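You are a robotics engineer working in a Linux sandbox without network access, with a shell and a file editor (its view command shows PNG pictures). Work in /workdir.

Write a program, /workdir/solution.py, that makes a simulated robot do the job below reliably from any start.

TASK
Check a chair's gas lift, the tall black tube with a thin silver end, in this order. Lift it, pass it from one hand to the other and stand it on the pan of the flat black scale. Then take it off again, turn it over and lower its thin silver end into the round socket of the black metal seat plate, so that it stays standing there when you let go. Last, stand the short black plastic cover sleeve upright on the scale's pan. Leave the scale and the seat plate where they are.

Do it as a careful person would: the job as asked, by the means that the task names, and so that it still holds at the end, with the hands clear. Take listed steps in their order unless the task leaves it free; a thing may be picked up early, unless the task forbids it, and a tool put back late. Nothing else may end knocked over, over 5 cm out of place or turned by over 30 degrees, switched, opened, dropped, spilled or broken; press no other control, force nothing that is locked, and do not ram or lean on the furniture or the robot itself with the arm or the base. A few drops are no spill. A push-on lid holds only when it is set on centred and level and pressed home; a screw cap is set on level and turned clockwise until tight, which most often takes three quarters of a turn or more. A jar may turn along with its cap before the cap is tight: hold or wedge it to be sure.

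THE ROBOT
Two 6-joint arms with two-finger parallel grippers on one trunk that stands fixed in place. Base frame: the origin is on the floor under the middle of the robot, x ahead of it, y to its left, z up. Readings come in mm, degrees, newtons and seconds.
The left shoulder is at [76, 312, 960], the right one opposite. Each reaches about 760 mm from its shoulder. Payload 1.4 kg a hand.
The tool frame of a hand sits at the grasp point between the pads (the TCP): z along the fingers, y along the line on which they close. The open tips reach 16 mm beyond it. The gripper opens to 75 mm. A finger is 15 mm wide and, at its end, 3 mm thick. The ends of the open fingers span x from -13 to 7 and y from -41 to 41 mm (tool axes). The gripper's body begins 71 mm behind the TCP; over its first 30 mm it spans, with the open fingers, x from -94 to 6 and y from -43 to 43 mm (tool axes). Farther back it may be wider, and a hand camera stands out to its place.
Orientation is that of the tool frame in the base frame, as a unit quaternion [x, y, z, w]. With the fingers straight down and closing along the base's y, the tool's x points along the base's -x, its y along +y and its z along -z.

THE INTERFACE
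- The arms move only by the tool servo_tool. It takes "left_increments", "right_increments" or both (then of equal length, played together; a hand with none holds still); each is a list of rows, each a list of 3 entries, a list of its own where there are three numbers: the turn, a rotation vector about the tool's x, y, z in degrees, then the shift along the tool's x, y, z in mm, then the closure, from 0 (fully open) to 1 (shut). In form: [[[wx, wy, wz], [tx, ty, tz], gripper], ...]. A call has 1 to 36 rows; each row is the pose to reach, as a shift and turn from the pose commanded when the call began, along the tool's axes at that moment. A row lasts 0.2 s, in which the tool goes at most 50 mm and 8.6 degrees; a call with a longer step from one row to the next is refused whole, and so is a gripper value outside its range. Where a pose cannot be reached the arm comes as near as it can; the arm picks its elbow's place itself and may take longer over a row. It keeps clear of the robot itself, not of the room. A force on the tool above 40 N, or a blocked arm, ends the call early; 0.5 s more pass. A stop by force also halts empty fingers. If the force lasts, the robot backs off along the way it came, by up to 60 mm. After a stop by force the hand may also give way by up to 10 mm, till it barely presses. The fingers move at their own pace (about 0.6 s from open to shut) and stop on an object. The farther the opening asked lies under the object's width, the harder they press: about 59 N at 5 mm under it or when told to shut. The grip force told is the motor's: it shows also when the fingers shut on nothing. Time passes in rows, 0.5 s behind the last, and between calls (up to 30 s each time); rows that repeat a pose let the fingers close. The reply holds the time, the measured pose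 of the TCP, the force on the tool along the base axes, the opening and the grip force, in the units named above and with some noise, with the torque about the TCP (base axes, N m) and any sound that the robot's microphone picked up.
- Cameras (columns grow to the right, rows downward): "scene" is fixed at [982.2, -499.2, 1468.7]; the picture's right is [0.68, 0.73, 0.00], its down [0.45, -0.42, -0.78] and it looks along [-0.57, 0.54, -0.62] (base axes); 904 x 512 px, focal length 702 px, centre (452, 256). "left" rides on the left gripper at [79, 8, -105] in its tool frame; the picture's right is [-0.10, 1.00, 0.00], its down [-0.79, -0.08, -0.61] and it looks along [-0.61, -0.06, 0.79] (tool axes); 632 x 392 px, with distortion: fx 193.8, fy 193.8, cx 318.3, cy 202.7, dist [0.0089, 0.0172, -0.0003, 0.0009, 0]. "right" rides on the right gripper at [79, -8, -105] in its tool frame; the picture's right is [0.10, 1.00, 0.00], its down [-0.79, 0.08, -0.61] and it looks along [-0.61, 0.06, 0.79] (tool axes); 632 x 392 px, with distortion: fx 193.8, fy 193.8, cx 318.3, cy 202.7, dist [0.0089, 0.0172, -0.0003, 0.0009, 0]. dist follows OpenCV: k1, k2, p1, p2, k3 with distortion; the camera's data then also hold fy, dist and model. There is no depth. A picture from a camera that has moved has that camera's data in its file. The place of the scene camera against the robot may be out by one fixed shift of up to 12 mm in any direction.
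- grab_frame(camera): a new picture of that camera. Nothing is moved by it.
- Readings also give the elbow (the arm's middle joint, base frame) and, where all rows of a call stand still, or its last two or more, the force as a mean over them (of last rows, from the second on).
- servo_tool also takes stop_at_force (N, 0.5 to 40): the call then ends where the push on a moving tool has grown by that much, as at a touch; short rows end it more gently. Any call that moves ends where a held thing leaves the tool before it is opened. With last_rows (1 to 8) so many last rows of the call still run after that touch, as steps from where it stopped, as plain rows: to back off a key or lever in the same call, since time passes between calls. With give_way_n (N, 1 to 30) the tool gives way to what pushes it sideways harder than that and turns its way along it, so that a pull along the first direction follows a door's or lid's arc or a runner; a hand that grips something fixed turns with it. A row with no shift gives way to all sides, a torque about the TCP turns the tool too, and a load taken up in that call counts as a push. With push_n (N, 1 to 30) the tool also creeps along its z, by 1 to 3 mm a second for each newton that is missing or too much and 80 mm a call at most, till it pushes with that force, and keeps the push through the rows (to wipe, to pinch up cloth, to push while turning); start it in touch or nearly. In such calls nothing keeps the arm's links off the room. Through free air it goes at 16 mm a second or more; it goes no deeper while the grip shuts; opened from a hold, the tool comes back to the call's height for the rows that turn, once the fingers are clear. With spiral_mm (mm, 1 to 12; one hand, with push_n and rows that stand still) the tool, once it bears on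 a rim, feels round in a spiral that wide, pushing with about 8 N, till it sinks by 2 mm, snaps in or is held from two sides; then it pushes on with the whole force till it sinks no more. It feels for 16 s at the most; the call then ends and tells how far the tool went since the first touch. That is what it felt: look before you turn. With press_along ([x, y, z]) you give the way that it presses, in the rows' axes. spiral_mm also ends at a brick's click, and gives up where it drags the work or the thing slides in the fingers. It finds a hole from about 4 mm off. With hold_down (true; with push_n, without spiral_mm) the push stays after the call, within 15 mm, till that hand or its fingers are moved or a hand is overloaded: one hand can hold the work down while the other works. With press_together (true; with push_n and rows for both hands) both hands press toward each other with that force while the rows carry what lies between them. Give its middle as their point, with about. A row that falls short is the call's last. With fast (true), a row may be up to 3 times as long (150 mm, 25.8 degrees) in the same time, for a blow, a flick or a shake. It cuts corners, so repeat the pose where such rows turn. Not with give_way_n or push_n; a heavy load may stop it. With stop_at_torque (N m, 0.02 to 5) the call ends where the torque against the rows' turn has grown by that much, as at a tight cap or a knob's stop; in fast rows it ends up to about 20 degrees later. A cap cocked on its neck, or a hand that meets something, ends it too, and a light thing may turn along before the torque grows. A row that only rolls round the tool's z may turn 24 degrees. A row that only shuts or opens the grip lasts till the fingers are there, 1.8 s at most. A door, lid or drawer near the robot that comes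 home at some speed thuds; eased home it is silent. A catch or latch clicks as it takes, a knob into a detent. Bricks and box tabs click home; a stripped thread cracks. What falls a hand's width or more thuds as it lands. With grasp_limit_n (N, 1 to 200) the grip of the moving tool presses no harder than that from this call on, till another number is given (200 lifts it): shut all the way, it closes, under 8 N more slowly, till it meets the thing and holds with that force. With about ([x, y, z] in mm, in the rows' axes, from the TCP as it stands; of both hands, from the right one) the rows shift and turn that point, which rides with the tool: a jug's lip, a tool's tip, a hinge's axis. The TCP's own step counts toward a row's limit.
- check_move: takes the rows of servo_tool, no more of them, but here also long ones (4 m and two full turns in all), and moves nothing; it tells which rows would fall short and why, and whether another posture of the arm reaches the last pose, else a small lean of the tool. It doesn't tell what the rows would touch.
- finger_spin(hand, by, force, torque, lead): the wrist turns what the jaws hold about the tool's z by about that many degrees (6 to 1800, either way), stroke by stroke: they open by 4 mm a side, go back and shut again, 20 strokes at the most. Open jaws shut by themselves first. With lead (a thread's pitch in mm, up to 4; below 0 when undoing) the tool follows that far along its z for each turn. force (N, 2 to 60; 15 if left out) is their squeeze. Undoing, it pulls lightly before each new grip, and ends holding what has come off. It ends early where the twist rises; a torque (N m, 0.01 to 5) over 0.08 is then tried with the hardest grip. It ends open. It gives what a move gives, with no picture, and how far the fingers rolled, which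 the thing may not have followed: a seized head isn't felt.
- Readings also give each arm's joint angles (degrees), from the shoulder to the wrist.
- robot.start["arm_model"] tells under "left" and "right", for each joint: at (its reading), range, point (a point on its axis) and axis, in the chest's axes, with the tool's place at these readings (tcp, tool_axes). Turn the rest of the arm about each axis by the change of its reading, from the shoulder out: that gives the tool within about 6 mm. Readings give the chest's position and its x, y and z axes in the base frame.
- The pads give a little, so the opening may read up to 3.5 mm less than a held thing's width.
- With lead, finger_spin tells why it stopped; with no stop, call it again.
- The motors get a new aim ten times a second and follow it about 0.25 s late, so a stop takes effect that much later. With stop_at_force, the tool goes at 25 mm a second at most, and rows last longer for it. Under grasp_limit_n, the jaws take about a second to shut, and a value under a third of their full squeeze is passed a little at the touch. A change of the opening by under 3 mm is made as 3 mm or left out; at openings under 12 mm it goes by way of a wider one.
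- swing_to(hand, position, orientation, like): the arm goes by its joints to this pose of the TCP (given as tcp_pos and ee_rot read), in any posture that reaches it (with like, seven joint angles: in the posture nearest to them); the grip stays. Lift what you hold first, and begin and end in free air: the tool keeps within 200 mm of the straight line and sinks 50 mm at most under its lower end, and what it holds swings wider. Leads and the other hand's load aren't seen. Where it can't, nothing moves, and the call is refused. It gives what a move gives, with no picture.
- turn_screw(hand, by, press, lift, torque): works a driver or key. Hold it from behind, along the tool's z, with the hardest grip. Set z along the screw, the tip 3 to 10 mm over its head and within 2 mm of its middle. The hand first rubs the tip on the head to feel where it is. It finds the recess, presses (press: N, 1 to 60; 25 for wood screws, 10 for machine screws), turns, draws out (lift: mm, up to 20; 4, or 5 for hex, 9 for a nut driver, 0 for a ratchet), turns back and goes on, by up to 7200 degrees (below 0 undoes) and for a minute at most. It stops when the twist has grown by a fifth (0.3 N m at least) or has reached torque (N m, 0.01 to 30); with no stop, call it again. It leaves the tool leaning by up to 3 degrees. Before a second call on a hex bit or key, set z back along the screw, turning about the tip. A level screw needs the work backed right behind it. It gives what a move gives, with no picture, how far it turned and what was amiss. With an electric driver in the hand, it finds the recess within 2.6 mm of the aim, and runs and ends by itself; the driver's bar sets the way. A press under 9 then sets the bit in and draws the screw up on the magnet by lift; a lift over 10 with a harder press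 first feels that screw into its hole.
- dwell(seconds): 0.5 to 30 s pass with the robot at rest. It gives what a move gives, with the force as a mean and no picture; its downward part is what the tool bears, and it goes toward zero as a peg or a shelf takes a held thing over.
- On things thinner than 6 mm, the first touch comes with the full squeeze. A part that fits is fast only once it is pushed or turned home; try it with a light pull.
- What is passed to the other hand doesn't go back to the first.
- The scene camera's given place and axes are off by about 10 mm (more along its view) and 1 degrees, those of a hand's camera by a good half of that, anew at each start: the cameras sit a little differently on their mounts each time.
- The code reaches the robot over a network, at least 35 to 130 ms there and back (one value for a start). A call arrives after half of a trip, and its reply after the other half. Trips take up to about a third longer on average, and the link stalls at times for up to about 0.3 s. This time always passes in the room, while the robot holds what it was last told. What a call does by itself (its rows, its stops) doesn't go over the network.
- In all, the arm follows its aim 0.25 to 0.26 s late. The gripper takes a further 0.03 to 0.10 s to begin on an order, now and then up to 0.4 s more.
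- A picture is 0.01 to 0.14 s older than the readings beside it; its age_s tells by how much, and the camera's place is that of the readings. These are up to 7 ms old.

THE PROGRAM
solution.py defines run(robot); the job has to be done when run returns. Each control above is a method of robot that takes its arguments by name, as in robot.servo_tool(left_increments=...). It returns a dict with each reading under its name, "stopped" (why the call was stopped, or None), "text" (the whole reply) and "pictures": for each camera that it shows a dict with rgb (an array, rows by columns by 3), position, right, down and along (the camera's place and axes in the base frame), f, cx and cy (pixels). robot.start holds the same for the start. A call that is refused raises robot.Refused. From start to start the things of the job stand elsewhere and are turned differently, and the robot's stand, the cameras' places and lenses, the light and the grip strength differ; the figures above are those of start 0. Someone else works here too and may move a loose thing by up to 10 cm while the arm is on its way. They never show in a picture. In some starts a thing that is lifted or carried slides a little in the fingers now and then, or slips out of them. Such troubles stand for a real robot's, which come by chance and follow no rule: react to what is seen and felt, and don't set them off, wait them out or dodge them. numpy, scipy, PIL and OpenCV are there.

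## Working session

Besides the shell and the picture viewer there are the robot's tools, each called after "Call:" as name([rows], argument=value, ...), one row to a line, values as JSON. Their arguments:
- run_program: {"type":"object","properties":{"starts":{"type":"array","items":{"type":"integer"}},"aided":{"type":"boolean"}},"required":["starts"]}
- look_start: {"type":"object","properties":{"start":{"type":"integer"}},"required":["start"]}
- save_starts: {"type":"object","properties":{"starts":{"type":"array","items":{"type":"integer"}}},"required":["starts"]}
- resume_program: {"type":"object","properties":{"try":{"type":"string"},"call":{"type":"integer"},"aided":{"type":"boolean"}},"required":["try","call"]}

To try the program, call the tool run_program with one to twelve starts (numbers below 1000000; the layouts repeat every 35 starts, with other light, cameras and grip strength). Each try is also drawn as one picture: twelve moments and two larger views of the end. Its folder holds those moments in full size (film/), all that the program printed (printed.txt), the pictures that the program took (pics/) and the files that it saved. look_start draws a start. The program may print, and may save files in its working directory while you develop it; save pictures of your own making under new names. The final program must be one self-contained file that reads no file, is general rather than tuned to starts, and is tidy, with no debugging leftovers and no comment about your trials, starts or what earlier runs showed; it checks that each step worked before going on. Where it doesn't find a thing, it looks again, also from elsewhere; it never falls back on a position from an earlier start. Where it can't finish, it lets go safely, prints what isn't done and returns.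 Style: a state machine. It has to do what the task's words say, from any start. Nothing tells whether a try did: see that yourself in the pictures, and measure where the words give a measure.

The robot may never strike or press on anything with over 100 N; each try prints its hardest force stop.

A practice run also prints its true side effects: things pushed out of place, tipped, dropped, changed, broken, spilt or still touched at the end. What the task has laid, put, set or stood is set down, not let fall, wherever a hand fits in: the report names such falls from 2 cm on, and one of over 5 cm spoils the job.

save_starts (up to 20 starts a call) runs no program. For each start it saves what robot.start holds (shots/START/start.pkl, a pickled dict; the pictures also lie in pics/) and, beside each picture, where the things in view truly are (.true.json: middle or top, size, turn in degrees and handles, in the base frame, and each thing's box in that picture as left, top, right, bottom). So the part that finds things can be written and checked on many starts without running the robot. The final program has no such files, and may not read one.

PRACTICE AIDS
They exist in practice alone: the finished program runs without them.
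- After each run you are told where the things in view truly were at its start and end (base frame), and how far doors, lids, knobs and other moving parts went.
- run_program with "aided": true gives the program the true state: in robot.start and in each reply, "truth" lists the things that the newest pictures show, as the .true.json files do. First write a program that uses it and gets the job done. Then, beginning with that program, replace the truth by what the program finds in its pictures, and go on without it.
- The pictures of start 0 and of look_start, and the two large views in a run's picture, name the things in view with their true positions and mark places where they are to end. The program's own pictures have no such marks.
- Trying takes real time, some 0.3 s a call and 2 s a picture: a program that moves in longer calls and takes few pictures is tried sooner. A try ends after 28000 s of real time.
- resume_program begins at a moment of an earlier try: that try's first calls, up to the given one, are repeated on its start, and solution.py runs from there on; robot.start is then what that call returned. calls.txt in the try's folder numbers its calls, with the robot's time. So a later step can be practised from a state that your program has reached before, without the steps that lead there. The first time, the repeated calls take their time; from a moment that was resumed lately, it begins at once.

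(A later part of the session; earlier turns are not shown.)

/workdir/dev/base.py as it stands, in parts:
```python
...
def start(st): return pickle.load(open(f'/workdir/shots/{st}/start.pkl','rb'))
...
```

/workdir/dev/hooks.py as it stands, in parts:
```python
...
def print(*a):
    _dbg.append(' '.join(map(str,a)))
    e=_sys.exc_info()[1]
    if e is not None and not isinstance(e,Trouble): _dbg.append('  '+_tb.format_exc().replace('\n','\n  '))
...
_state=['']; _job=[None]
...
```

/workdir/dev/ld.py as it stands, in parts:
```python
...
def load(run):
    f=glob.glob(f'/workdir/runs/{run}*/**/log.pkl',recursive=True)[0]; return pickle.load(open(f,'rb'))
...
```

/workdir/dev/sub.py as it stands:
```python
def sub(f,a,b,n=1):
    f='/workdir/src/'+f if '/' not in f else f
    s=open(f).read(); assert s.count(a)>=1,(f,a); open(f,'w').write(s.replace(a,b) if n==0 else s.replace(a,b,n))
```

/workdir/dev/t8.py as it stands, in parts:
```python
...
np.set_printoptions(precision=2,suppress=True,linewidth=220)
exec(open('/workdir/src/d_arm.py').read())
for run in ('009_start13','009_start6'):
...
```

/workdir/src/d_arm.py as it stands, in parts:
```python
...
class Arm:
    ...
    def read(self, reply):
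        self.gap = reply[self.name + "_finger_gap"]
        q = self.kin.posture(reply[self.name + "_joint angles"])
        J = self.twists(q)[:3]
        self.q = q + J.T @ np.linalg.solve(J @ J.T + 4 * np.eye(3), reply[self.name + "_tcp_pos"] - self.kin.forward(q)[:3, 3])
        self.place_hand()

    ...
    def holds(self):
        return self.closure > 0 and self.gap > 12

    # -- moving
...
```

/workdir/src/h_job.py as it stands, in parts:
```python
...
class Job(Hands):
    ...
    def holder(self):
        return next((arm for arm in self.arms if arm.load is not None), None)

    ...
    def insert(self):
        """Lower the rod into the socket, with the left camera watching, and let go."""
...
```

```bash
cd /workdir && grep -n "" runs/032_start72/dbg.txt | sed -n '193,$p' | grep -v "find cover\| go l" | cut -c1-165 | awk '/STATE insert/{skip=1} /STATE take_cover/{skip=0} !skip' | head -120
```

```text
193:STATE fetch_cover 243 t 489.5
194:  hold left -inf None
195:  hold right -inf None
196:  244 go r 2 [11, 70, -38, -43, -2, 0] [-1.3 -1.4 1.6][-0.2 0.2 0.1]
198:  L249 srl se:93/-/- sc:97/-/- ga:64/90/84 co:-/-/76 | [812.2 -164.3 934.7] t150.9 err [-0.8 -0.3 -0.3] 152 s109 dip-19 dep-0 1.4s
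199:  250 line r [0.7 0.6 2.4][0.0 -0.4 0.2]
200:  L253 srl se:94/-/- sc:97/-/- ga:65/88/83 co:-/-/76 | [814.5 -163.2 915.4] t150.0 err [-1.5 -1.2 0.4] 150 s109 dip-19 dep-1 1.5s
201:  254 line r [-0.5 1.3 -0.4][-0.0 0.0 0.5]
202:  L257 slr se:93/-/- sc:97/-/- ga:56/88/80 co:-/83/- | [815.2 -164.8 873.0] t149.8 err [0.2 -0.8 -0.0] 151 s107 dip-19 dep-1 1.3s
204:  260 line r [2.1 -1.6 -0.5][-0.1 -0.2 -0.1]
205:  261 line r [0.7 1.6 -1.5][-0.0 -0.2 -0.2]
206:  262 line r [-1.2 0.0 -0.9][0.0 0.2 -0.2]
207:  L264 sr se:97/- sc:96/- ga:64/87 co:90/- | [721.6 -134.7 935.2] t151.4 err [-0.4 0.3 -2.8] 151 s107 dip-18 dep-1 1.0s
208:STATE fetch_cover 264 t 542.5
209:  hold left -inf None
210:  hold right -20.5 [-8.0 0.0 18.0] dip -55
211:  265 go r 1 [18, 55, -30, -18, 13, -7] [-3.7 1.8 -2.2][-0.2 0.3 0.4]
213:  L269 srl se:95/-/- sc:-/-/- ga:80/86/84 co:74/-/79 | [729.5 -44.8 956.0] t167.9 err [-0.5 -0.8 1.0] 168 s107 dip-18 dep-0 tip [281.6 233.3 99.2] 1.3s
214:  270 line r [0.5 -0.9 -1.4][0.0 0.3 -0.3] tip [284.3 233.6 69.8]
215:  L273 srl se:96/-/- sc:75/-/- ga:78/83/79 co:73/-/77 | [732.9 -43.9 927.9] t168.2 err [-0.1 -0.9 1.9] 168 s107 dip-18 dep-0 tip [284.6 233.5 70.9] 1.4s
216:  274 line r [0.1 1.2 -0.6][-0.1 0.0 0.2] tip [284.5 235.6 32.7]
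217:  L277 slr se:98/-/- sc:98/-/- ga:61/90/86 co:78/77/- | [732.8 -42.6 890.9] t168.0 err [-0.2 -1.6 2.9] 168 s107 dip-18 dep-0 tip [285.0 234.5 34.1] 1.5s
219:  279 line r [2.7 -1.2 2.4][-0.0 -0.3 0.1] tip [236.0 141.8 35.9]
220:  280 line r [1.3 -0.5 -0.3][0.2 0.0 -0.1] tip [238.6 151.9 33.1]
221:  281 line r [-1.0 0.7 0.9][-0.1 0.1 0.1] tip [236.1 152.3 99.1]
222:  L283 sr se:97/- sc:97/- ga:66/80 co:89/- | [683.9 -124.3 950.5] t168.5 err [-1.1 -0.3 0.5] 168 s104 dip-19 dep0 tip [234.3 154.2 93.4] 1.1s
223:STATE fetch_cover 283 t 590.7
224:  hold left -inf None
225:  hold right -19.1 [-8.0 0.0 46.0] dip -55
241:STATE take_cover 319 t 660.6
242:  hold left -inf None
243:  hold right -19.7 [-8.0 0.0 46.0] dip -55
245:  323 go r 4 [23, 50, -11, 6, -36, 41] [-0.7 -0.6 -0.3][0.1 0.3 -0.2]
246:  L325 sr se:97/99 sc:83/- ga:70/- co:86/92 | [670.8 -159.8 748.3] t90.0 err [-0.2 -0.8 -0.7] 90 0.5s
247:  326 go r 2 [22, 55, -8, -1, -36, 42] [2.5 -2.2 0.4][-0.1 -0.6 -0.4]
248:  L328 sr se:98/93 sc:98/- ga:68/- co:83/94 | [670.8 -159.4 748.3] t90.0 err [-0.2 -0.4 -0.7] 90 0.5s
249:  329 line r [-0.2 0.9 -0.5][0.1 -0.0 -0.0]
250:  L331 sr se:98/90 sc:98/- ga:64/- co:81/98 | [670.7 -159.7 748.3] t90.0 err [-0.3 -0.7 -0.7] 90 0.5s
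251:  332 line r [-0.7 1.6 0.5][0.1 0.1 0.4]
252:  L334 sr se:98/- sc:97/- ga:65/- co:-/93 | [670.9 -159.6 748.3] t90.0 err [-0.1 -0.6 -0.7] 90 0.5s
253:  335 grip r 1.0 66.5
254:Trouble in take_cover: stopped in row 7 (right hand): the held thing left the tool; the commanded pose is now the measured one
255:STATE recover 337 t 704.5
256:  L342 slr se:98/-/- sc:97/-/- ga:67/-/- co:48/-/4 | [680.3 -149.1 801.9] t88.1 err [-6.7 -8.1 52.9] 90 s46 dip-55 dep-10 1.0s
257:STATE check_load 342 t 707.2
258:  L345 slr se:98/-/- sc:98/-/- ga:67/-/- co:51/-/4 | [680.6 -148.8 802.0] t88.0 err [-6.4 -7.8 53.0] 90 s46 dip-54 dep-10 1.0s
259:STATE stand_cover 345 t 707.2
260:STATE lay_cover_down 345 t 707.2
261:  347 go r 4 [-18, 42, 7, 41, -55, 83] [0.2 -1.3 4.6][-0.2 -0.1 -0.2]
262:Trouble in lay_cover_down: the cover sleeve has left the fingers
263:STATE recover 347 t 726.0
264:  349 grip r 0.0 74.9
265:  350 line r [1.8 -0.1 0.8][0.2 -0.3 0.2]
266:  L353 slr se:92/-/- sc:97/-/- ga:74/-/- | [477.5 -268.9 891.0] t179.7 err [0.5 -0.9 2.0] 180 tip [0.0 0.1 31.0] 0.2s
267:STATE search 353 t 734.0
268:  L356 slr se:93/-/- sc:97/-/- ga:74/-/- | [477.5 -269.0 891.0] t179.7 err [0.5 -1.0 2.0] 180 tip [0.1 0.0 31.0] 0.2s
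275:  L359 slr se:93/-/- sc:97/-/- ga:74/-/- co:90/-/- | [477.5 -269.0 891.0] t179.7 err [0.5 -1.0 2.0] 180 tip [0.1 -0.0 31.0] 0.5s
276:STATE take_cover 359 t 734.0
277:  hold left -inf None
278:  hold right -23.9 [-8.0 0.0 46.0] dip -55
279:  361 go r 3 [22, 50, -9, 1, -33, 46] [-3.1 -1.0 -6.8][0.0 1.2 -0.1]
280:  L363 sr se:94/99 sc:98/- ga:70/- co:85/84 | [686.6 -140.8 748.3] t90.0 err [-0.4 0.2 -0.7] 90 0.5s
281:  364 go r 2 [22, 56, -8, -8, -33, 46] [0.2 1.0 -0.4][-0.2 -0.0 -0.3]
282:  L366 sr se:97/96 sc:97/- ga:66/- co:81/95 | [686.6 -140.6 748.3] t90.0 err [-0.4 0.4 -0.7] 90 0.5s
283:  367 line r [0.8 0.4 0.0][-0.0 -0.2 -0.3]
284:  L369 sr se:98/- sc:97/- ga:64/- co:83/89 | [686.6 -140.8 748.3] t90.0 err [-0.4 0.2 -0.7] 90 0.5s
285:  370 line r [-0.2 -0.1 0.2][0.3 0.3 0.4]
286:  L372 sr se:98/- sc:97/- ga:64/- co:-/90 | [686.9 -140.7 748.3] t90.0 err [-0.1 0.3 -0.7] 90 0.5s
287:  373 grip r 1.0 66.8
288:  375 line r [3.0 0.2 6.6][0.3 -0.9 -0.0]
289:  L377 sr se:98/- sc:98/- ga:66/- co:86/95 | [694.3 -143.2 806.8] t88.4 err [4.3 -4.2 1.8] 90 s45 dip-54 dep-9 1.0s
290:STATE stand_cover 377 t 777.3
291:STATE lay_cover_down 377 t 777.3
292:  379 go r 4 [-17, 41, 7, 40, -54, 84] [-3.4 2.5 -2.1][0.7 0.7 0.3]
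293:  L381 sr se:94/- sc:97/- ga:73/- co:-/98 | [415.0 -513.1 798.6] t90.0 err [-1.0 -4.1 2.6] 92 s46 dip-54 dep-9 0.9s
294:  382 line r [0.9 -0.4 -0.0][-0.0 -0.5 -0.2]
295:  L384 sr se:94/- sc:97/- ga:74/- co:-/98 | [421.6 -514.8 762.4] t90.1 err [-2.4 -4.8 1.4] 92 s46 dip-54 dep-9 0.9s
296:  385 line r [4.6 -5.3 11.4][-1.8 0.2 0.4]
297:  L388 sr se:94/- sc:97/- ga:74/- co:-/97 | [425.3 -520.3 748.4] t89.6 err [-3.7 -6.3 -0.6] 91 s46 dip-55 dep-9 0.9s
298:  389 grip r 0.0 74.5
299:  390 line r [-0.5 -0.3 -0.0][-0.0 0.1 -0.1]
300:  L392 sr se:93/- sc:97/- ga:75/- co:74/93 | [477.5 -269.0 891.0] t179.7 err [0.5 -1.0 2.0] 180 tip [0.2 -0.0 31.0] 0.9s
301:STATE take_cover 392 t 812.0
302:  hold left -inf None
303:  hold right -3.9 [3.0 0.0 64.5] dip 18
304:  393 go r 2 [-48, 55, -33, 76, 18, 51] [-0.6 0.4 -1.8][0.1 0.4 0.1]
305:  L395 sr se:94/- sc:97/- ga:73/- co:67/84 | [430.2 -518.4 748.3] t90.0 err [-2.8 -6.4 0.3] 90 0.5s
306:  396 go r 1 [-48, 58, -28, 67, 18, 51] [0.0 -1.6 0.9][-0.1 -0.1 0.1]
307:  L398 sr se:94/- sc:97/- ga:74/- co:66/84 | [430.2 -518.4 748.3] t90.0 err [-2.8 -6.4 0.3] 90 0.4s
308:  399 line r [0.1 0.3 0.8][-0.2 -0.2 -0.1]
309:  L401 sr se:94/- sc:97/- ga:74/- co:67/79 | [430.3 -518.2 748.3] t90.0 err [-2.7 -6.2 0.3] 90 0.5s
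310:  402 line r [-2.0 2.5 -1.3][0.7 0.2 0.1]
311:  L404 sr se:94/- sc:97/- ga:73/- co:68/84 | [430.2 -518.2 748.3] t90.0 err [-2.8 -6.2 0.3] 90 0.5s
312:  405 grip r 1.0 65.5
313:  407 line r [0.7 -0.3 0.5][0.1 0.1 0.0]
314:  L409 sr se:94/- sc:97/- ga:73/- co:88/77 | [431.3 -513.0 796.9] t91.3 err [-0.7 -1.0 -1.1] 90 s63 dip19 dep4 1.0s
315:STATE stand_cover 409 t 839.9
316:  412 go r 4 [35, 33, 38, -52, 10, -7] [0.1 0.0 1.5][0.2 -0.0 -0.0]
317:  L414 sr se:95/- sc:98/99 ga:58/- co:86/80 | [456.5 8.3 815.7] t0.9 err [-1.5 -0.7 -0.3] 1 s64 dip19 dep5 1.1s
318:  415 line r [-1.6 -1.7 -3.1][-0.1 0.3 -0.0]
319:  L417 sr se:95/82 sc:96/88 ga:57/- co:72/77 | [456.8 9.6 774.5] t0.3 err [0.8 -1.4 -0.5] 0 s64 dip19 dep5 1.1s
320:  418 line r [3.9 3.2 8.9][0.8 -1.3 -0.1]
321:  reconsidered
322:  L421 sr se:96/75 sc:99/94 ga:57/- co:72/83 | [465.7 12.7 768.8] t0.5 err [0.7 -2.3 4.8] 0 s58 dip18 dep7 1.4s
323:  422 grip r 0.0 74.9
324:  423 line r [1.0 1.3 -0.0][0.1 -0.0 0.2]
325:  L425 sr se:96/74 sc:86/91 ga:55/- co:85/71 | [464.5 13.9 764.0] t0.0 err [-0.5 -1.1 0.0] 0 1.0s
326:STATE inspect 425 t 879.1
327:  427 go r 3 [-42, -15, 0, 85, 0, 0] [-1.6 -0.1 0.6][-0.8 -0.1 0.1]
328:  L430 slr se:94/-/97 sc:97/-/- ga:72/-/97 co:86/-/- | [464.4 14.2 764.0] t0.0 err [-0.6 -0.8 0.0] 0 0.6s
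329:The gas lift is weighed and stands in the socket; the cover sleeve stands on the scale.
330:  left law [10.0 9.9 10.2 10.0 9.7 10.0 3.8 0.8 1.5 2.8 2.6 0.2 0.6 0.7 0.7 0.4 0.3 0.5 0.9 -2.8 4.1 4.5 0.2 -1.3] err [0.1 0.0 -0.1 -1.3 1.9 -2.3 -9.4 -5.2 -0.8
331:  right law [10.0 10.3 10.1 10.0 10.4 10.0 1.8 0.3 2.6 1.3 3.1 1.2 0.6 0.7 0.6 0.3 0.4 0.5 0.0 2.0 -1.6 3.0 1.0 -0.1] err [-0.6 0.1 -0.3 -0.2 1.2 2.9 -2.5 -2.2 2
```

View /workdir/runs/032_start72/film.png

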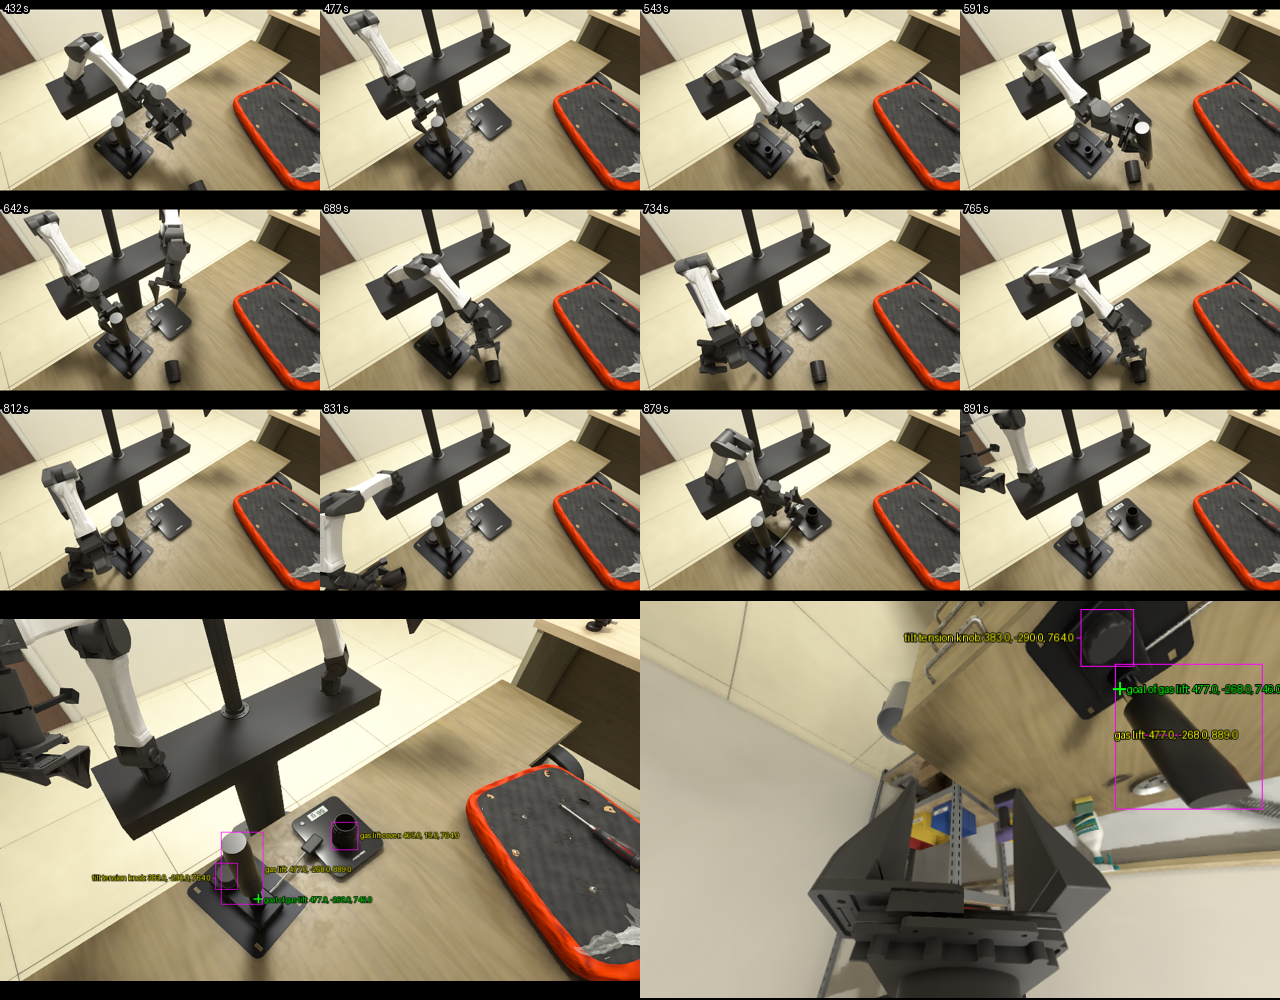

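```bash
cd /workdir && python3 - <<'E'
import pickle,numpy as np
for run,rng in (('032_start72',range(335,350)),('030_start72',range(213,218)),('030_start72',range(114,118)),('026_start38',())):
    log=pickle.load(open(f'runs/{run}/log.pkl','rb'))
    if not len(rng):
        i=[k for k,e in enumerate(log) if e[2].get('stopped')][0]; rng=range(i,i+4)
    print(run)
    for i in rng:
        n,k,o,_=log[i]
        if n!='grab_frame':
            key=[x for x in k if 'incre' in x]
            print(' ',i,n,key and (key[0][0],len(k[key[0]]),k[key[0]][-1][2]),o['t'],o['right_finger_gap'],o['right_gripper_force'],(o['stopped'] or '')[:60])
E
```

```text
032_start72
  335 servo_tool ('r', 6, 1.0) 699.4 66.5 15.1 
  336 servo_tool ('r', 9, 1.0) 701.8 66.5 15.4 
  337 servo_tool ('r', 15, 1.0) 704.5 49.3 0.1 stopped in row 7 (right hand): the held thing left the tool;
  338 servo_tool ('l', 7, 0.0) 706.5 29.4 0.1 
  339 swing_to [] 707.2 21.3 0.1 
  346 servo_tool ('r', 36, 1.0) 722.0 0.0 45.3 
  347 servo_tool ('r', 17, 1.0) 726.0 0.0 44.8 
  348 servo_tool ('l', 7, 0.0) 728.0 0.0 45.2 
  349 servo_tool ('r', 6, 0.0) 730.2 74.9 0.1 
030_start72
  214 servo_tool ('r', 36, 1.0) 419.1 46.5 0.0 stopped in row 6 (right hand): the held thing left the tool;
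  215 servo_tool ('l', 7, 0.0) 421.4 10.5 0.1 
  216 servo_tool ('r', 6, 0.0) 423.6 74.9 0.1 
  217 servo_tool ('r', 16, 0.0) 427.4 74.9 0.2 
030_start72
  114 servo_tool ('r', 36, 1.0) 215.2 0.0 40.6 stopped in row 6 (right hand): the held thing left the tool;
  115 servo_tool ('l', 7, 0.0) 217.2 0.0 40.6 
  116 servo_tool ('r', 6, 0.0) 219.5 74.9 0.0 
  117 servo_tool ('r', 16, 0.0) 223.3 74.9 0.1 
026_start38
  82 servo_tool ('r', 15, 1.0) 143.5 22.8 54.2 stopped in row 8 (right hand): the held thing left the tool;
  83 servo_tool ('l', 7, 0.0) 145.5 22.8 54.0 
  84 servo_tool ('r', 9, 1.0) 147.8 22.8 54.3 
```

```bash
cd /workdir && cat > dev/t29.py <<'E'
import pickle,glob,numpy as np
vals=[]
for f in sorted(glob.glob('/workdir/runs/030*/log.pkl'))+sorted(glob.glob('/workdir/runs/026*/log.pkl')):
    log=pickle.load(open(f,'rb')); cl={'left':0,'right':0}; low=[]
    for i,(n,k,o,_) in enumerate(log):
        for h in cl:
            if h+'_increments' in k: cl[h]=k[h+'_increments'][-1][2]
            if n=='servo_tool' and cl[h]==1 and o[h+'_finger_gap']>12: low.append((o[h+'_gripper_force'],o[h+'_finger_gap'],i))
    print(f.split('/')[-2],sorted(low)[:3],max(low)[0])
E
python3 dev/t29.py
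```

```text
030_start68 [(11.0, 65.3, 208), (11.1, 65.3, 195), (11.1, 65.3, 196)] 54.8
030_start69 [(13.9, 67.2, 157), (14.0, 67.2, 158), (14.1, 67.2, 166)] 54.5
030_start71 [(16.0, 67.2, 158), (16.1, 67.2, 162), (16.2, 67.2, 169)] 60.8
030_start72 [(0.0, 46.5, 214), (12.3, 65.5, 209), (12.8, 65.5, 211)] 59.6
030_start73 [(12.4, 65.3, 164), (12.5, 65.3, 167), (12.5, 65.3, 170)] 54.8
030_start74 [(15.0, 66.5, 171), (15.3, 66.5, 170), (15.4, 66.6, 159)] 57.6
030_start75 [(16.0, 67.0, 168), (16.1, 67.0, 175), (16.4, 67.0, 171)] 60.7
030_start76 [(14.3, 66.6, 187), (14.6, 66.6, 190), (14.8, 66.6, 194)] 54.8
030_start77 [(14.7, 66.9, 168), (14.8, 66.9, 161), (14.8, 66.9, 171)] 56.4
030_start78 [(14.0, 66.8, 239), (14.1, 66.8, 235), (14.1, 66.8, 243)] 52.6
030_start79 [(0.1, 41.8, 184), (12.8, 65.1, 215), (12.9, 65.1, 206)] 60.7
030_start91 [(12.5, 67.1, 173), (13.1, 67.1, 166), (13.1, 67.1, 172)] 51.6
026_start37 [(16.0, 67.3, 192), (16.2, 67.3, 195), (16.6, 67.3, 188)] 59.6
026_start38 [(11.5, 65.4, 203), (11.8, 65.4, 199), (11.8, 65.4, 200)] 54.6
026_start41 [(53.5, 26.2, 27), (53.5, 49.4, 49), (53.6, 25.8, 47)] 54.3
026_start50 [(14.4, 66.2, 178), (14.6, 66.2, 184), (14.7, 66.2, 172)] 56.6
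026_start52 [(10.1, 65.2, 159), (10.2, 65.2, 160), (10.2, 65.2, 163)] 50.6
026_start58 [(8.8, 67.2, 333), (8.9, 67.2, 341), (9.3, 67.2, 329)] 60.6
026_start59 [(12.8, 67.0, 208), (13.3, 67.0, 211), (13.6, 67.0, 205)] 54.4
026_start62 [(13.1, 66.8, 195), (13.2, 66.8, 185), (13.3, 66.8, 196)] 51.7
026_start64 [(13.1, 66.9, 173), (13.1, 66.9, 182), (13.2, 66.9, 174)] 50.8
026_start65 [(11.5, 65.1, 154), (11.5, 65.1, 160), (11.7, 65.1, 166)] 52.1
026_start66 [(15.1, 67.2, 158), (15.2, 67.2, 162), (15.2, 67.2, 163)] 58.7
026_start67 [(13.3, 65.2, 165), (13.4, 65.2, 160), (13.4, 65.2, 166)] 60.6
```

```bash
cd /workdir && python3 - <<'E'
import sys; sys.path.insert(0,'dev')
from sub import sub
sub('d_arm.py','''        self.gap = reply[self.name + "_finger_gap"]
''','''        self.gap, self.squeeze = reply[self.name + "_finger_gap"], reply[self.name + "_gripper_force"]
''')
sub('d_arm.py','''        return self.closure > 0 and self.gap > 12
''','''        return self.closure > 0 and self.gap > 12 and self.squeeze > 2
''')
E
cat > dev/drop.py <<'E'

# ---- practice only: lets a load fall once, part way through a carry
class _Dropper:
    def __init__(s,robot):
        s._r=robot; s.start=robot.start; s.Refused=robot.Refused
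        s.rng=np.random.default_rng(int(abs(robot.start['left_tcp_pos'][0]*10+robot.start['right_tcp_pos'][1]*1000+robot.start['right_tcp_pos'][2]*100000)))
        s.state=s.rng.choice(_WHEN); s.done=False
    def __getattr__(s,name): return getattr(s._r,name)
    def servo_tool(s,**k):
        keys=[x for x in k if x.endswith('increments')]; job=_job[0]
        if not s.done and job and _state[0]==s.state and len(keys)==1 and job.holder is not None and keys[0].startswith(job.holder.name) and len(k[keys[0]])>=20 and job.holder.bearing==1:
            rows=k[keys[0]]; r=int(s.rng.integers(5,len(rows)-3)); s.done=True
            s._r.servo_tool(**{keys[0]:rows[:r]+[[rows[r-1][0],rows[r-1][1],0.0]]*2})
            out=dict(s._r.servo_tool(**{keys[0]:[[[0,0,0],[0,0,0],1.0]]*4})); out['stopped']=f'INJECTED row {r} of {len(rows)}'
            return out
        return s._r.servo_tool(**k)
_WHEN=['pass_over','weigh','lay_down','lay_down','insert','insert','stand_cover','stand_cover']
_run0=run
def run(robot): _run0(_Dropper(robot))
E
sh dev/mk.sh dev/drop.py
```

```text
(no output)
```

Call:
run_program(starts=[80,81,82,83,84,85,86,87,88,90], aided=true)

```text
start 80: the program ran to its end; ended at 624 s after 322 calls; force stops 0; side effects: none; picture: runs/033_start80/film.png
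truly, at the start (base frame, mm): gas lift middle [494.0, 146.0, 860.0], turned 127.0 degrees; parts scale pan top [534.0, -10.0, 733.0], turned -90.0 degrees; gas lift socket top [434.0, -231.0, 746.0], turned -96.0 degrees; gas lift cover middle [696.0, 37.0, 746.0], turned -74.0 degrees; parts scale tare button middle [430.0, -65.0, 734.0], slid to -0.0 (shut 0.0, open 2.0); seat plate middle [479.0, -236.0, 746.0], turned -96.0 degrees; tilt tension knob middle [531.0, -242.0, 764.0], turned to 0.0 degrees (shut 0.0, open 720.0); height lever middle [414.0, -411.0, 746.0], turned to -0.0 degrees (shut 0.0, open 6.0); parts scale middle [516.0, -10.0, 724.0], turned -90.0 degrees
truly, at the end (base frame, mm): gas lift middle [545.0, 205.0, 740.0], turned 37.0 degrees; parts scale pan top [534.0, -10.0, 733.0], turned -90.0 degrees; gas lift socket top [434.0, -231.0, 746.0], turned -96.0 degrees; gas lift cover middle [696.0, 37.0, 746.0], turned -74.0 degrees; height lever middle [414.0, -411.0, 746.0], turned to -0.0 degrees (shut 0.0, open 6.0)
truly, parts that move: parts scale tare button slides from 0 (shut) to 2 (open) mm: -0 at the start, -0 to -0 on the way, -0 at the end; tilt tension knob turns from 0 (shut) to 720 (open) degrees: 0 at the start, 0 to 0 on the way, 0 at the end; height lever turns from 0 (shut) to 6 (open) degrees: -0 at the start, -0 to -0 on the way, -0 at the end; inner sleeve of the cover slides from 0 (shut) to 46 (open) mm: -0 at the start, -0 to -0 on the way, -0 at the end; middle sleeve of the cover slides from 0 (shut) to 46 (open) mm: -0 at the start, -0 to -0 on the way, -0 at the end; front right armrest hole slides from 0 (shut) to 0 (open) mm: -0 at the start, -0 to -0 on the way, -0 at the end
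ere is no room to drag the gas lift
Trouble in drag_lift: there is no room to drag the gas lift
Trouble in drag_lift: there is no room to drag the gas lift
Trouble in drag_lift: there is no room to drag the gas lift
Trouble in drag_lift: there is no room to drag the gas lift
Trouble in drag_lift: the right fingers didn't close on the gas lift
Trouble in drag_lift: there is no room to drag the gas lift
Trouble in drag_lift: there is no room to drag the gas lift
Trouble in drag_lift: there is no room to drag the gas lift
Not done: standing it in the socket; standing the cover sleeve on the scale

start 81: the program ran to its end; ended at 494 s after 243 calls; force stops 0; side effects: none; picture: runs/033_start81/film.png
truly, at the start (base frame, mm): gas lift middle [411.0, 218.0, 860.0], turned -108.0 degrees; parts scale pan top [493.0, 40.0, 733.0], turned -90.0 degrees; gas lift socket top [415.0, -256.0, 746.0], turned -16.0 degrees; gas lift cover middle [730.0, -67.0, 746.0], turned 85.0 degrees; tilt tension knob middle [443.0, -163.0, 764.0], turned to 0.0 degrees (shut 0.0, open 720.0); seat plate middle [428.0, -213.0, 746.0], turned -16.0 degrees; parts scale tare button middle [389.0, -15.0, 734.0], slid to -0.0 (shut 0.0, open 2.0); parts scale middle [475.0, 40.0, 724.0], turned -90.0 degrees; height lever middle [589.0, -307.0, 746.0], turned to -0.0 degrees (shut 0.0, open 6.0)
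truly, at the end (base frame, mm): gas lift middle [415.0, -256.0, 891.0], turned -171.0 degrees; gas lift socket top [415.0, -256.0, 746.0], turned -16.0 degrees; gas lift cover middle [498.0, 46.0, 764.0], turned 103.0 degrees
truly, parts that move: tilt tension knob turns from 0 (shut) to 720 (open) degrees: 0 at the start, 0 to 0 on the way, 0 at the end; parts scale tare button slides from 0 (shut) to 2 (open) mm: -0 at the start, -0 to -0 on the way, -0 at the end; height lever turns from 0 (shut) to 6 (open) degrees: -0 at the start, -0 to -0 on the way, -0 at the end; inner sleeve of the cover slides from 0 (shut) to 46 (open) mm: -0 at the start, -0 to -0 on the way, -0 at the end; middle sleeve of the cover slides from 0 (shut) to 46 (open) mm: -0 at the start, -0 to -0 on the way, -0 at the end; driver bit turns from 0 (shut) to 360 (open) degrees: -0 at the start, -0 to -0 on the way, -0 at the end; top drawer slides from 0 (shut) to 380 (open) mm: 0 at the start, 0 to 0 on the way, 0 at the end; pack release turns from 0 (shut) to 12 (open) degrees: -0 at the start, -0 to -0 on the way, -0 at the end
Trouble in pass_over: INJECTED row 14 of 31
OK

start 82: the program ran to its end; ended at 466 s after 220 calls; force stops 0; side effects: none; picture: runs/033_start82/film.png
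truly, at the start (base frame, mm): gas lift middle [573.0, 299.0, 860.0], turned 96.0 degrees; parts scale pan top [563.0, 40.0, 733.0], turned -90.0 degrees; gas lift socket top [528.0, -289.0, 746.0], turned -26.0 degrees; gas lift cover middle [727.0, 43.0, 746.0], turned -97.0 degrees; parts scale tare button middle [459.0, -15.0, 734.0], slid to -0.0 (shut 0.0, open 2.0); parts scale middle [545.0, 40.0, 724.0], turned -90.0 degrees; tilt tension knob middle [571.0, -201.0, 764.0], turned to 0.0 degrees (shut 0.0, open 720.0); seat plate middle [548.0, -248.0, 746.0], turned -26.0 degrees
truly, at the end (base frame, mm): gas lift middle [527.0, -289.0, 890.0], turned -6.0 degrees; gas lift socket top [527.0, -289.0, 746.0], turned -26.0 degrees; gas lift cover middle [567.0, 44.0, 764.0], turned -107.0 degrees
truly, parts that move: parts scale tare button slides from 0 (shut) to 2 (open) mm: -0 at the start, -0 to -0 on the way, -0 at the end; tilt tension knob turns from 0 (shut) to 720 (open) degrees: 0 at the start, 0 to 0 on the way, 0 at the end; inner sleeve of the cover slides from 0 (shut) to 46 (open) mm: -0 at the start, -0 to -0 on the way, -0 at the end; middle sleeve of the cover slides from 0 (shut) to 46 (open) mm: -0 at the start, -0 to -0 on the way, -0 at the end; height lever turns from 0 (shut) to 6 (open) degrees: -0 at the start, -0 to -0 on the way, -0 at the end; driver bit turns from 0 (shut) to 360 (open) degrees: -0 at the start, -0 to -0 on the way, -0 at the end; pack release turns from 0 (shut) to 12 (open) degrees: -0 at the start, -0 to -0 on the way, -0 at the end; direction slide slides from 0 (shut) to 12 (open) mm: 0 at the start, 0 to 0 on the way, 0 at the end
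Trouble in weigh: INJECTED row 18 of 28
OK

start 83: the program ran to its end; ended at 532 s after 244 calls; force stops 0; side effects: lift cover was dropped, not set down; gas lift cover was let fall 14 cm into its place; picture: runs/033_start83/film.png
truly, at the start (base frame, mm): gas lift middle [451.0, 172.0, 860.0], turned 151.0 degrees; parts scale pan top [540.0, 40.0, 733.0], turned -90.0 degrees; gas lift socket top [514.0, -145.0, 746.0], turned -90.0 degrees; gas lift cover middle [788.0, 121.0, 746.0], turned -48.0 degrees; parts scale tare button middle [436.0, -15.0, 734.0], slid to -0.0 (shut 0.0, open 2.0); parts scale middle [522.0, 40.0, 724.0], turned -90.0 degrees; seat plate middle [559.0, -145.0, 746.0], turned -90.0 degrees; tilt tension knob middle [611.0, -145.0, 764.0], turned to 0.0 degrees (shut 0.0, open 720.0); height lever middle [514.0, -326.0, 746.0], turned to -0.0 degrees (shut 0.0, open 6.0)
truly, at the end (base frame, mm): gas lift middle [514.0, -145.0, 892.0], turned -44.0 degrees; parts scale pan top [540.0, 40.0, 733.0], turned -90.0 degrees; gas lift socket top [514.0, -145.0, 746.0], turned -90.0 degrees; gas lift cover middle [547.0, 36.0, 764.0], turned -49.0 degrees
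truly, parts that move: parts scale tare button slides from 0 (shut) to 2 (open) mm: -0 at the start, -0 to -0 on the way, -0 at the end; tilt tension knob turns from 0 (shut) to 720 (open) degrees: 0 at the start, 0 to 0 on the way, 0 at the end; height lever turns from 0 (shut) to 6 (open) degrees: -0 at the start, -0 to -0 on the way, -0 at the end; inner sleeve of the cover slides from 0 (shut) to 46 (open) mm: -0 at the start, -0 to -0 on the way, -0 at the end; middle sleeve of the cover slides from 0 (shut) to 46 (open) mm: -0 at the start, -0 to -0 on the way, -0 at the end; driver bit turns from 0 (shut) to 360 (open) degrees: -0 at the start, -0 to -0 on the way, -0 at the end; pack release turns from 0 (shut) to 12 (open) degrees: -0 at the start, -0 to -0 on the way, -0 at the end; direction slide slides from 0 (shut) to 12 (open) mm: 0 at the start, 0 to 0 on the way, 0 at the end
Trouble in stand_cover: INJECTED row 24 of 36
OK

start 84: the program ran to its end; ended at 431 s after 224 calls; force stops 0; side effects: none; picture: runs/033_start84/film.png
truly, at the start (base frame, mm): gas lift middle [438.0, 156.0, 860.0], turned 144.0 degrees; parts scale pan top [458.0, -92.0, 733.0], turned -90.0 degrees; gas lift socket top [476.0, -309.0, 746.0], turned 108.0 degrees; gas lift cover middle [725.0, -87.0, 746.0], turned -169.0 degrees; parts scale tare button middle [354.0, -147.0, 734.0], slid to -0.0 (shut 0.0, open 2.0); height lever middle [420.0, -137.0, 746.0], turned to -0.0 degrees (shut 0.0, open 6.0); tilt tension knob middle [383.0, -339.0, 764.0], turned to 0.0 degrees (shut 0.0, open 720.0); parts scale middle [440.0, -92.0, 724.0], turned -90.0 degrees; seat plate middle [433.0, -323.0, 746.0], turned 108.0 degrees
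truly, at the end (base frame, mm): gas lift middle [476.0, -309.0, 890.0], turned -66.0 degrees; parts scale pan top [458.0, -92.0, 733.0], turned -90.0 degrees; gas lift socket top [476.0, -309.0, 746.0], turned 108.0 degrees; gas lift cover middle [486.0, -78.0, 764.0], turned -164.0 degrees; tilt tension knob middle [383.0, -339.0, 764.0], turned to 0.0 degrees (shut 0.0, open 720.0)
truly, parts that move: parts scale tare button slides from 0 (shut) to 2 (open) mm: -0 at the start, -0 to -0 on the way, -0 at the end; height lever turns from 0 (shut) to 6 (open) degrees: -0 at the start, -0 to -0 on the way, -0 at the end; tilt tension knob turns from 0 (shut) to 720 (open) degrees: 0 at the start, 0 to 0 on the way, 0 at the end; inner sleeve of the cover slides from 0 (shut) to 46 (open) mm: -0 at the start, -0 to -0 on the way, -0 at the end; middle sleeve of the cover slides from 0 (shut) to 46 (open) mm: -0 at the start, -0 to -0 on the way, -0 at the end; pack release turns from 0 (shut) to 12 (open) degrees: -0 at the start, -0 to -0 on the way, -0 at the end; driver bit turns from 0 (shut) to 360 (open) degrees: -0 at the start, -0 to -0 on the way, -0 at the end
Trouble in lay_down: INJECTED row 12 of 36
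Trouble in take_cover: the cover sleeve has been moved
OK

start 85: the program ran to its end; ended at 903 s after 461 calls; force stops 1, the hardest at 42 N; side effects: none; picture: runs/033_start85/film.png
truly, at the start (base frame, mm): gas lift middle [330.0, 20.0, 860.0], turned -78.0 degrees; parts scale pan top [522.0, -16.0, 733.0], turned -45.0 degrees; gas lift socket top [774.0, -255.0, 746.0], turned 37.0 degrees; gas lift cover middle [705.0, 258.0, 746.0], turned 5.0 degrees; parts scale tare button middle [487.0, -128.0, 734.0], slid to -0.0 (shut 0.0, open 2.0); parts scale middle [509.0, -28.0, 724.0], turned -45.0 degrees; short screw middle [442.0, 462.0, 790.0], turned -60.0 degrees; short screw middle [554.0, 418.0, 790.0], turned -60.0 degrees
truly, at the end (base frame, mm): gas lift middle [693.0, 307.0, 740.0], turned 65.0 degrees; parts scale pan top [521.0, -16.0, 733.0], turned -46.0 degrees; gas lift socket top [774.0, -255.0, 746.0], turned 37.0 degrees; gas lift cover middle [750.0, 348.0, 746.0], turned 17.0 degrees; long screw middle [276.0, 569.0, 786.0], turned -60.0 degrees; short screw middle [441.0, 463.0, 790.0], turned -60.0 degrees; long screw middle [370.0, 635.0, 800.0], turned 145.0 degrees; short screw middle [552.0, 419.0, 790.0], turned -60.0 degrees
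truly, parts that move: parts scale tare button slides from 0 (shut) to 2 (open) mm: -0 at the start, -0 to -0 on the way, -0 at the end; tilt tension knob turns from 0 (shut) to 720 (open) degrees: 0 at the start, 0 to 0 on the way, 0 at the end; inner sleeve of the cover slides from 0 (shut) to 46 (open) mm: -0 at the start, -0 to -0 on the way, -0 at the end; middle sleeve of the cover slides from 0 (shut) to 46 (open) mm: -0 at the start, -0 to -0 on the way, -0 at the end; height lever turns from 0 (shut) to 6 (open) degrees: -0 at the start, -0 to -0 on the way, -0 at the end; front right armrest hole slides from 0 (shut) to 0 (open) mm: -0 at the start, -0.2 to -0 on the way, -0.2 at the end; front left plate hole slides from 0 (shut) to 0 (open) mm: -0.2 at the start, -0.2 to -0.2 on the way, -0.2 at the end; top drawer slides from 0 (shut) to 380 (open) mm: 0 at the start, 0 to 0 on the way, 0 at the end
he gas lift isn't seen where it should be
Trouble in drag_lift: the right fingers didn't close on the gas lift
Trouble in drag_lift: the right fingers didn't close on the gas lift
Trouble in drag_lift: the right fingers didn't close on the gas lift
Trouble in drag_lift: the right fingers didn't close on the gas lift
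Trouble in drag_lift: the right fingers didn't close on the gas lift
Trouble in drag_lift: the right fingers didn't close on the gas lift
Trouble in drag_lift: the right fingers didn't close on the gas lift
Not done: standing it in the socket; standing the cover sleeve on the scale

start 86: the program ran to its end; ended at 1303 s after 577 calls; force stops 0; side effects: seat plate was pushed out of place; picture: runs/033_start86/film.png
truly, at the start (base frame, mm): gas lift middle [443.0, 188.0, 860.0], turned -43.0 degrees; parts scale pan top [489.0, 40.0, 733.0], turned -90.0 degrees; gas lift socket top [482.0, -272.0, 746.0], turned -9.0 degrees; gas lift cover middle [720.0, 35.0, 746.0], turned 145.0 degrees; parts scale tare button middle [385.0, -15.0, 734.0], slid to -0.0 (shut 0.0, open 2.0); tilt tension knob middle [497.0, -176.0, 764.0], turned to 0.0 degrees (shut 0.0, open 720.0); parts scale middle [471.0, 40.0, 724.0], turned -90.0 degrees; seat plate middle [489.0, -227.0, 746.0], turned -9.0 degrees
truly, at the end (base frame, mm): gas lift middle [650.0, -387.0, 740.0], turned -109.0 degrees; parts scale pan top [489.0, 40.0, 733.0], turned -90.0 degrees; gas lift socket top [437.0, -316.0, 746.0], turned -36.0 degrees; gas lift cover middle [720.0, 35.0, 746.0], turned 145.0 degrees
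truly, parts that move: parts scale tare button slides from 0 (shut) to 2 (open) mm: -0 at the start, -0 to -0 on the way, -0 at the end; tilt tension knob turns from 0 (shut) to 720 (open) degrees: 0 at the start, 0 to 0 on the way, 0 at the end; height lever turns from 0 (shut) to 6 (open) degrees: -0 at the start, -0 to -0 on the way, -0 at the end; inner sleeve of the cover slides from 0 (shut) to 46 (open) mm: -0 at the start, -0 to -0 on the way, -0 at the end; middle sleeve of the cover slides from 0 (shut) to 46 (open) mm: -0 at the start, -0 to -0 on the way, -0 at the end; driver bit turns from 0 (shut) to 360 (open) degrees: -0 at the start, -0 to -0 on the way, -0 at the end; pack release turns from 0 (shut) to 12 (open) degrees: -0 at the start, -0 to -0 on the way, -0 at the end; driver trigger slides from 0 (shut) to 7 (open) mm: -0 at the start, -0 to -0 on the way, -0 at the end
 left hand is held up
Trouble in take_lift: the left hand is held up
Trouble in take_lift: the left hand is held up
Trouble in take_lift: the left hand is held up
Trouble in take_lift: the left hand is held up
Trouble in take_lift: the left hand is held up
Trouble in take_lift: the left arm can't go straight on
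Trouble in drag_lift: the left hand is held up
Trouble in take_lift: the gas lift isn't seen where it should be
Trouble in drag_lift: the gas lift isn't seen where it should be
Not done: passing the gas lift from hand to hand; standing it on the scale; standing it in the socket; standin

start 87: the program ran to its end; ended at 1248 s after 580 calls; force stops 0; side effects: seat plate was pushed out of place; picture: runs/033_start87/film.png
truly, at the start (base frame, mm): gas lift middle [489.0, 236.0, 860.0], turned -167.0 degrees; parts scale pan top [500.0, -10.0, 733.0], turned -90.0 degrees; gas lift socket top [386.0, -279.0, 746.0], turned -76.0 degrees; gas lift cover middle [729.0, -3.0, 746.0], turned 130.0 degrees; parts scale tare button middle [396.0, -65.0, 734.0], slid to -0.0 (shut 0.0, open 2.0); tilt tension knob middle [480.0, -256.0, 764.0], turned to 0.0 degrees (shut 0.0, open 720.0); seat plate middle [430.0, -268.0, 746.0], turned -76.0 degrees; parts scale middle [482.0, -10.0, 724.0], turned -90.0 degrees
truly, at the end (base frame, mm): gas lift middle [465.0, -466.0, 745.0], turned -115.0 degrees; parts scale pan top [500.0, -10.0, 733.0], turned -90.0 degrees; gas lift socket top [377.0, -317.0, 746.0], turned -95.0 degrees; gas lift cover middle [729.0, -3.0, 746.0], turned 130.0 degrees; height lever middle [360.0, -498.0, 741.0], turned to 1.7 degrees (shut 0.0, open 6.0); tilt tension knob middle [474.0, -326.0, 764.0], turned to -0.0 degrees (shut 0.0, open 720.0); seat plate middle [422.0, -321.0, 746.0], turned -95.0 degrees
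truly, parts that move: parts scale tare button slides from 0 (shut) to 2 (open) mm: -0 at the start, -0 to -0 on the way, -0 at the end; tilt tension knob turns from 0 (shut) to 720 (open) degrees: 0 at the start, 0 to 0 on the way, -0 at the end; height lever turns from 0 (shut) to 6 (open) degrees: -0 at the start, -0 to 2.3 on the way, 1.7 at the end; inner sleeve of the cover slides from 0 (shut) to 46 (open) mm: -0 at the start, -0 to -0 on the way, -0 at the end; middle sleeve of the cover slides from 0 (shut) to 46 (open) mm: -0 at the start, -0 to -0 on the way, -0 at the end; driver bit turns from 0 (shut) to 360 (open) degrees: -0 at the start, -0 to -0 on the way, -0 at the end; top drawer slides from 0 (shut) to 380 (open) mm: 0 at the start, 0 to 0 on the way, 0 at the end; pack release turns from 0 (shut) to 12 (open) degrees: -0 at the start, -0 to -0 on the way, -0 at the end
oom to drag the gas lift
Trouble in drag_lift: there is no room to drag the gas lift
Trouble in drag_lift: there is no room to drag the gas lift
Trouble in drag_lift: the right fingers didn't close on the gas lift
Trouble in drag_lift: the right fingers didn't close on the gas lift
Trouble in drag_lift: the right fingers didn't close on the gas lift
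Trouble in drag_lift: the right fingers didn't close on the gas lift
Trouble in drag_lift: the right fingers didn't close on the gas lift
Not done: passing the gas lift from hand to hand; standing it on the scale; standing it in the socket; standin

start 88: the program ran to its end; ended at 485 s after 232 calls; force stops 0; side effects: none; picture: runs/033_start88/film.png
truly, at the start (base frame, mm): gas lift middle [469.0, 169.0, 860.0], turned -147.0 degrees; parts scale pan top [458.0, -65.0, 733.0], turned -90.0 degrees; gas lift socket top [456.0, -337.0, 746.0], turned 172.0 degrees; gas lift cover middle [684.0, -155.0, 746.0], turned 24.0 degrees; height lever middle [277.0, -312.0, 746.0], turned to -0.0 degrees (shut 0.0, open 6.0); parts scale tare button middle [354.0, -120.0, 734.0], slid to -0.0 (shut 0.0, open 2.0); tilt tension knob middle [443.0, -433.0, 764.0], turned to 0.0 degrees (shut 0.0, open 720.0); seat plate middle [450.0, -381.0, 746.0], turned 172.0 degrees; parts scale middle [440.0, -65.0, 724.0], turned -90.0 degrees
truly, at the end (base frame, mm): gas lift middle [456.0, -336.0, 891.0], turned -146.0 degrees; parts scale pan top [458.0, -65.0, 733.0], turned -90.0 degrees; gas lift socket top [456.0, -336.0, 746.0], turned 172.0 degrees; gas lift cover middle [465.0, -73.0, 764.0], turned 130.0 degrees; height lever middle [277.0, -312.0, 746.0], turned to -0.0 degrees (shut 0.0, open 6.0); tilt tension knob middle [443.0, -433.0, 764.0], turned to 0.0 degrees (shut 0.0, open 720.0); seat plate middle [450.0, -381.0, 746.0], turned 172.0 degrees
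truly, parts that move: height lever turns from 0 (shut) to 6 (open) degrees: -0 at the start, -0 to -0 on the way, -0 at the end; parts scale tare button slides from 0 (shut) to 2 (open) mm: -0 at the start, -0 to -0 on the way, -0 at the end; tilt tension knob turns from 0 (shut) to 720 (open) degrees: 0 at the start, 0 to 0 on the way, 0 at the end; inner sleeve of the cover slides from 0 (shut) to 46 (open) mm: -0 at the start, -0 to -0 on the way, -0 at the end; middle sleeve of the cover slides from 0 (shut) to 46 (open) mm: -0 at the start, -0 to -0 on the way, -0 at the end; driver bit turns from 0 (shut) to 360 (open) degrees: -0 at the start, -0 to -0 on the way, -0 at the end; pack release turns from 0 (shut) to 12 (open) degrees: -0 at the start, -0 to -0 on the way, -0 at the end; driver trigger slides from 0 (shut) to 7 (open) mm: -0 at the start, -0 to -0 on the way, -0 at the end
Trouble in stand_cover: INJECTED row 19 of 36
OK

start 90: the program ran to its end; ended at 665 s after 342 calls; force stops 0; side effects: none; picture: runs/033_start90/film.png
truly, at the start (base frame, mm): gas lift middle [505.0, 293.0, 860.0], turned 59.0 degrees; parts scale pan top [492.0, 40.0, 733.0], turned -90.0 degrees; gas lift socket top [537.0, -175.0, 746.0], turned 177.0 degrees; gas lift cover middle [721.0, 30.0, 746.0], turned -119.0 degrees; height lever middle [357.0, -165.0, 746.0], turned to -0.0 degrees (shut 0.0, open 6.0); parts scale tare button middle [388.0, -15.0, 734.0], slid to -0.0 (shut 0.0, open 2.0); parts scale middle [474.0, 40.0, 724.0], turned -90.0 degrees; tilt tension knob middle [532.0, -272.0, 764.0], turned to 0.0 degrees (shut 0.0, open 720.0); seat plate middle [535.0, -220.0, 746.0], turned 177.0 degrees
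truly, at the end (base frame, mm): gas lift middle [533.0, -175.0, 891.0], turned 132.0 degrees; parts scale pan top [492.0, 40.0, 733.0], turned -90.0 degrees; gas lift socket top [533.0, -175.0, 746.0], turned 173.0 degrees; gas lift cover middle [499.0, 35.0, 764.0], turned -128.0 degrees
truly, parts that move: height lever turns from 0 (shut) to 6 (open) degrees: -0 at the start, -0 to -0 on the way, -0 at the end; parts scale tare button slides from 0 (shut) to 2 (open) mm: -0 at the start, -0 to -0 on the way, -0 at the end; tilt tension knob turns from 0 (shut) to 720 (open) degrees: 0 at the start, 0 to 0 on the way, 0 at the end; inner sleeve of the cover slides from 0 (shut) to 46 (open) mm: -0 at the start, -0 to -0 on the way, -0 at the end; middle sleeve of the cover slides from 0 (shut) to 46 (open) mm: -0 at the start, -0 to -0 on the way, -0 at the end; driver bit turns from 0 (shut) to 360 (open) degrees: -0 at the start, -0 to -0 on the way, -0 at the end; pack release turns from 0 (shut) to 12 (open) degrees: -0 at the start, -0 to -0 on the way, -0 at the end; direction slide slides from 0 (shut) to 12 (open) mm: 0 at the start, 0 to 0 on the way, 0 at the end
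Trouble in lay_down: INJECTED row 32 of 36
Trouble in drag_lift: the seat plate has been moved
OK
```

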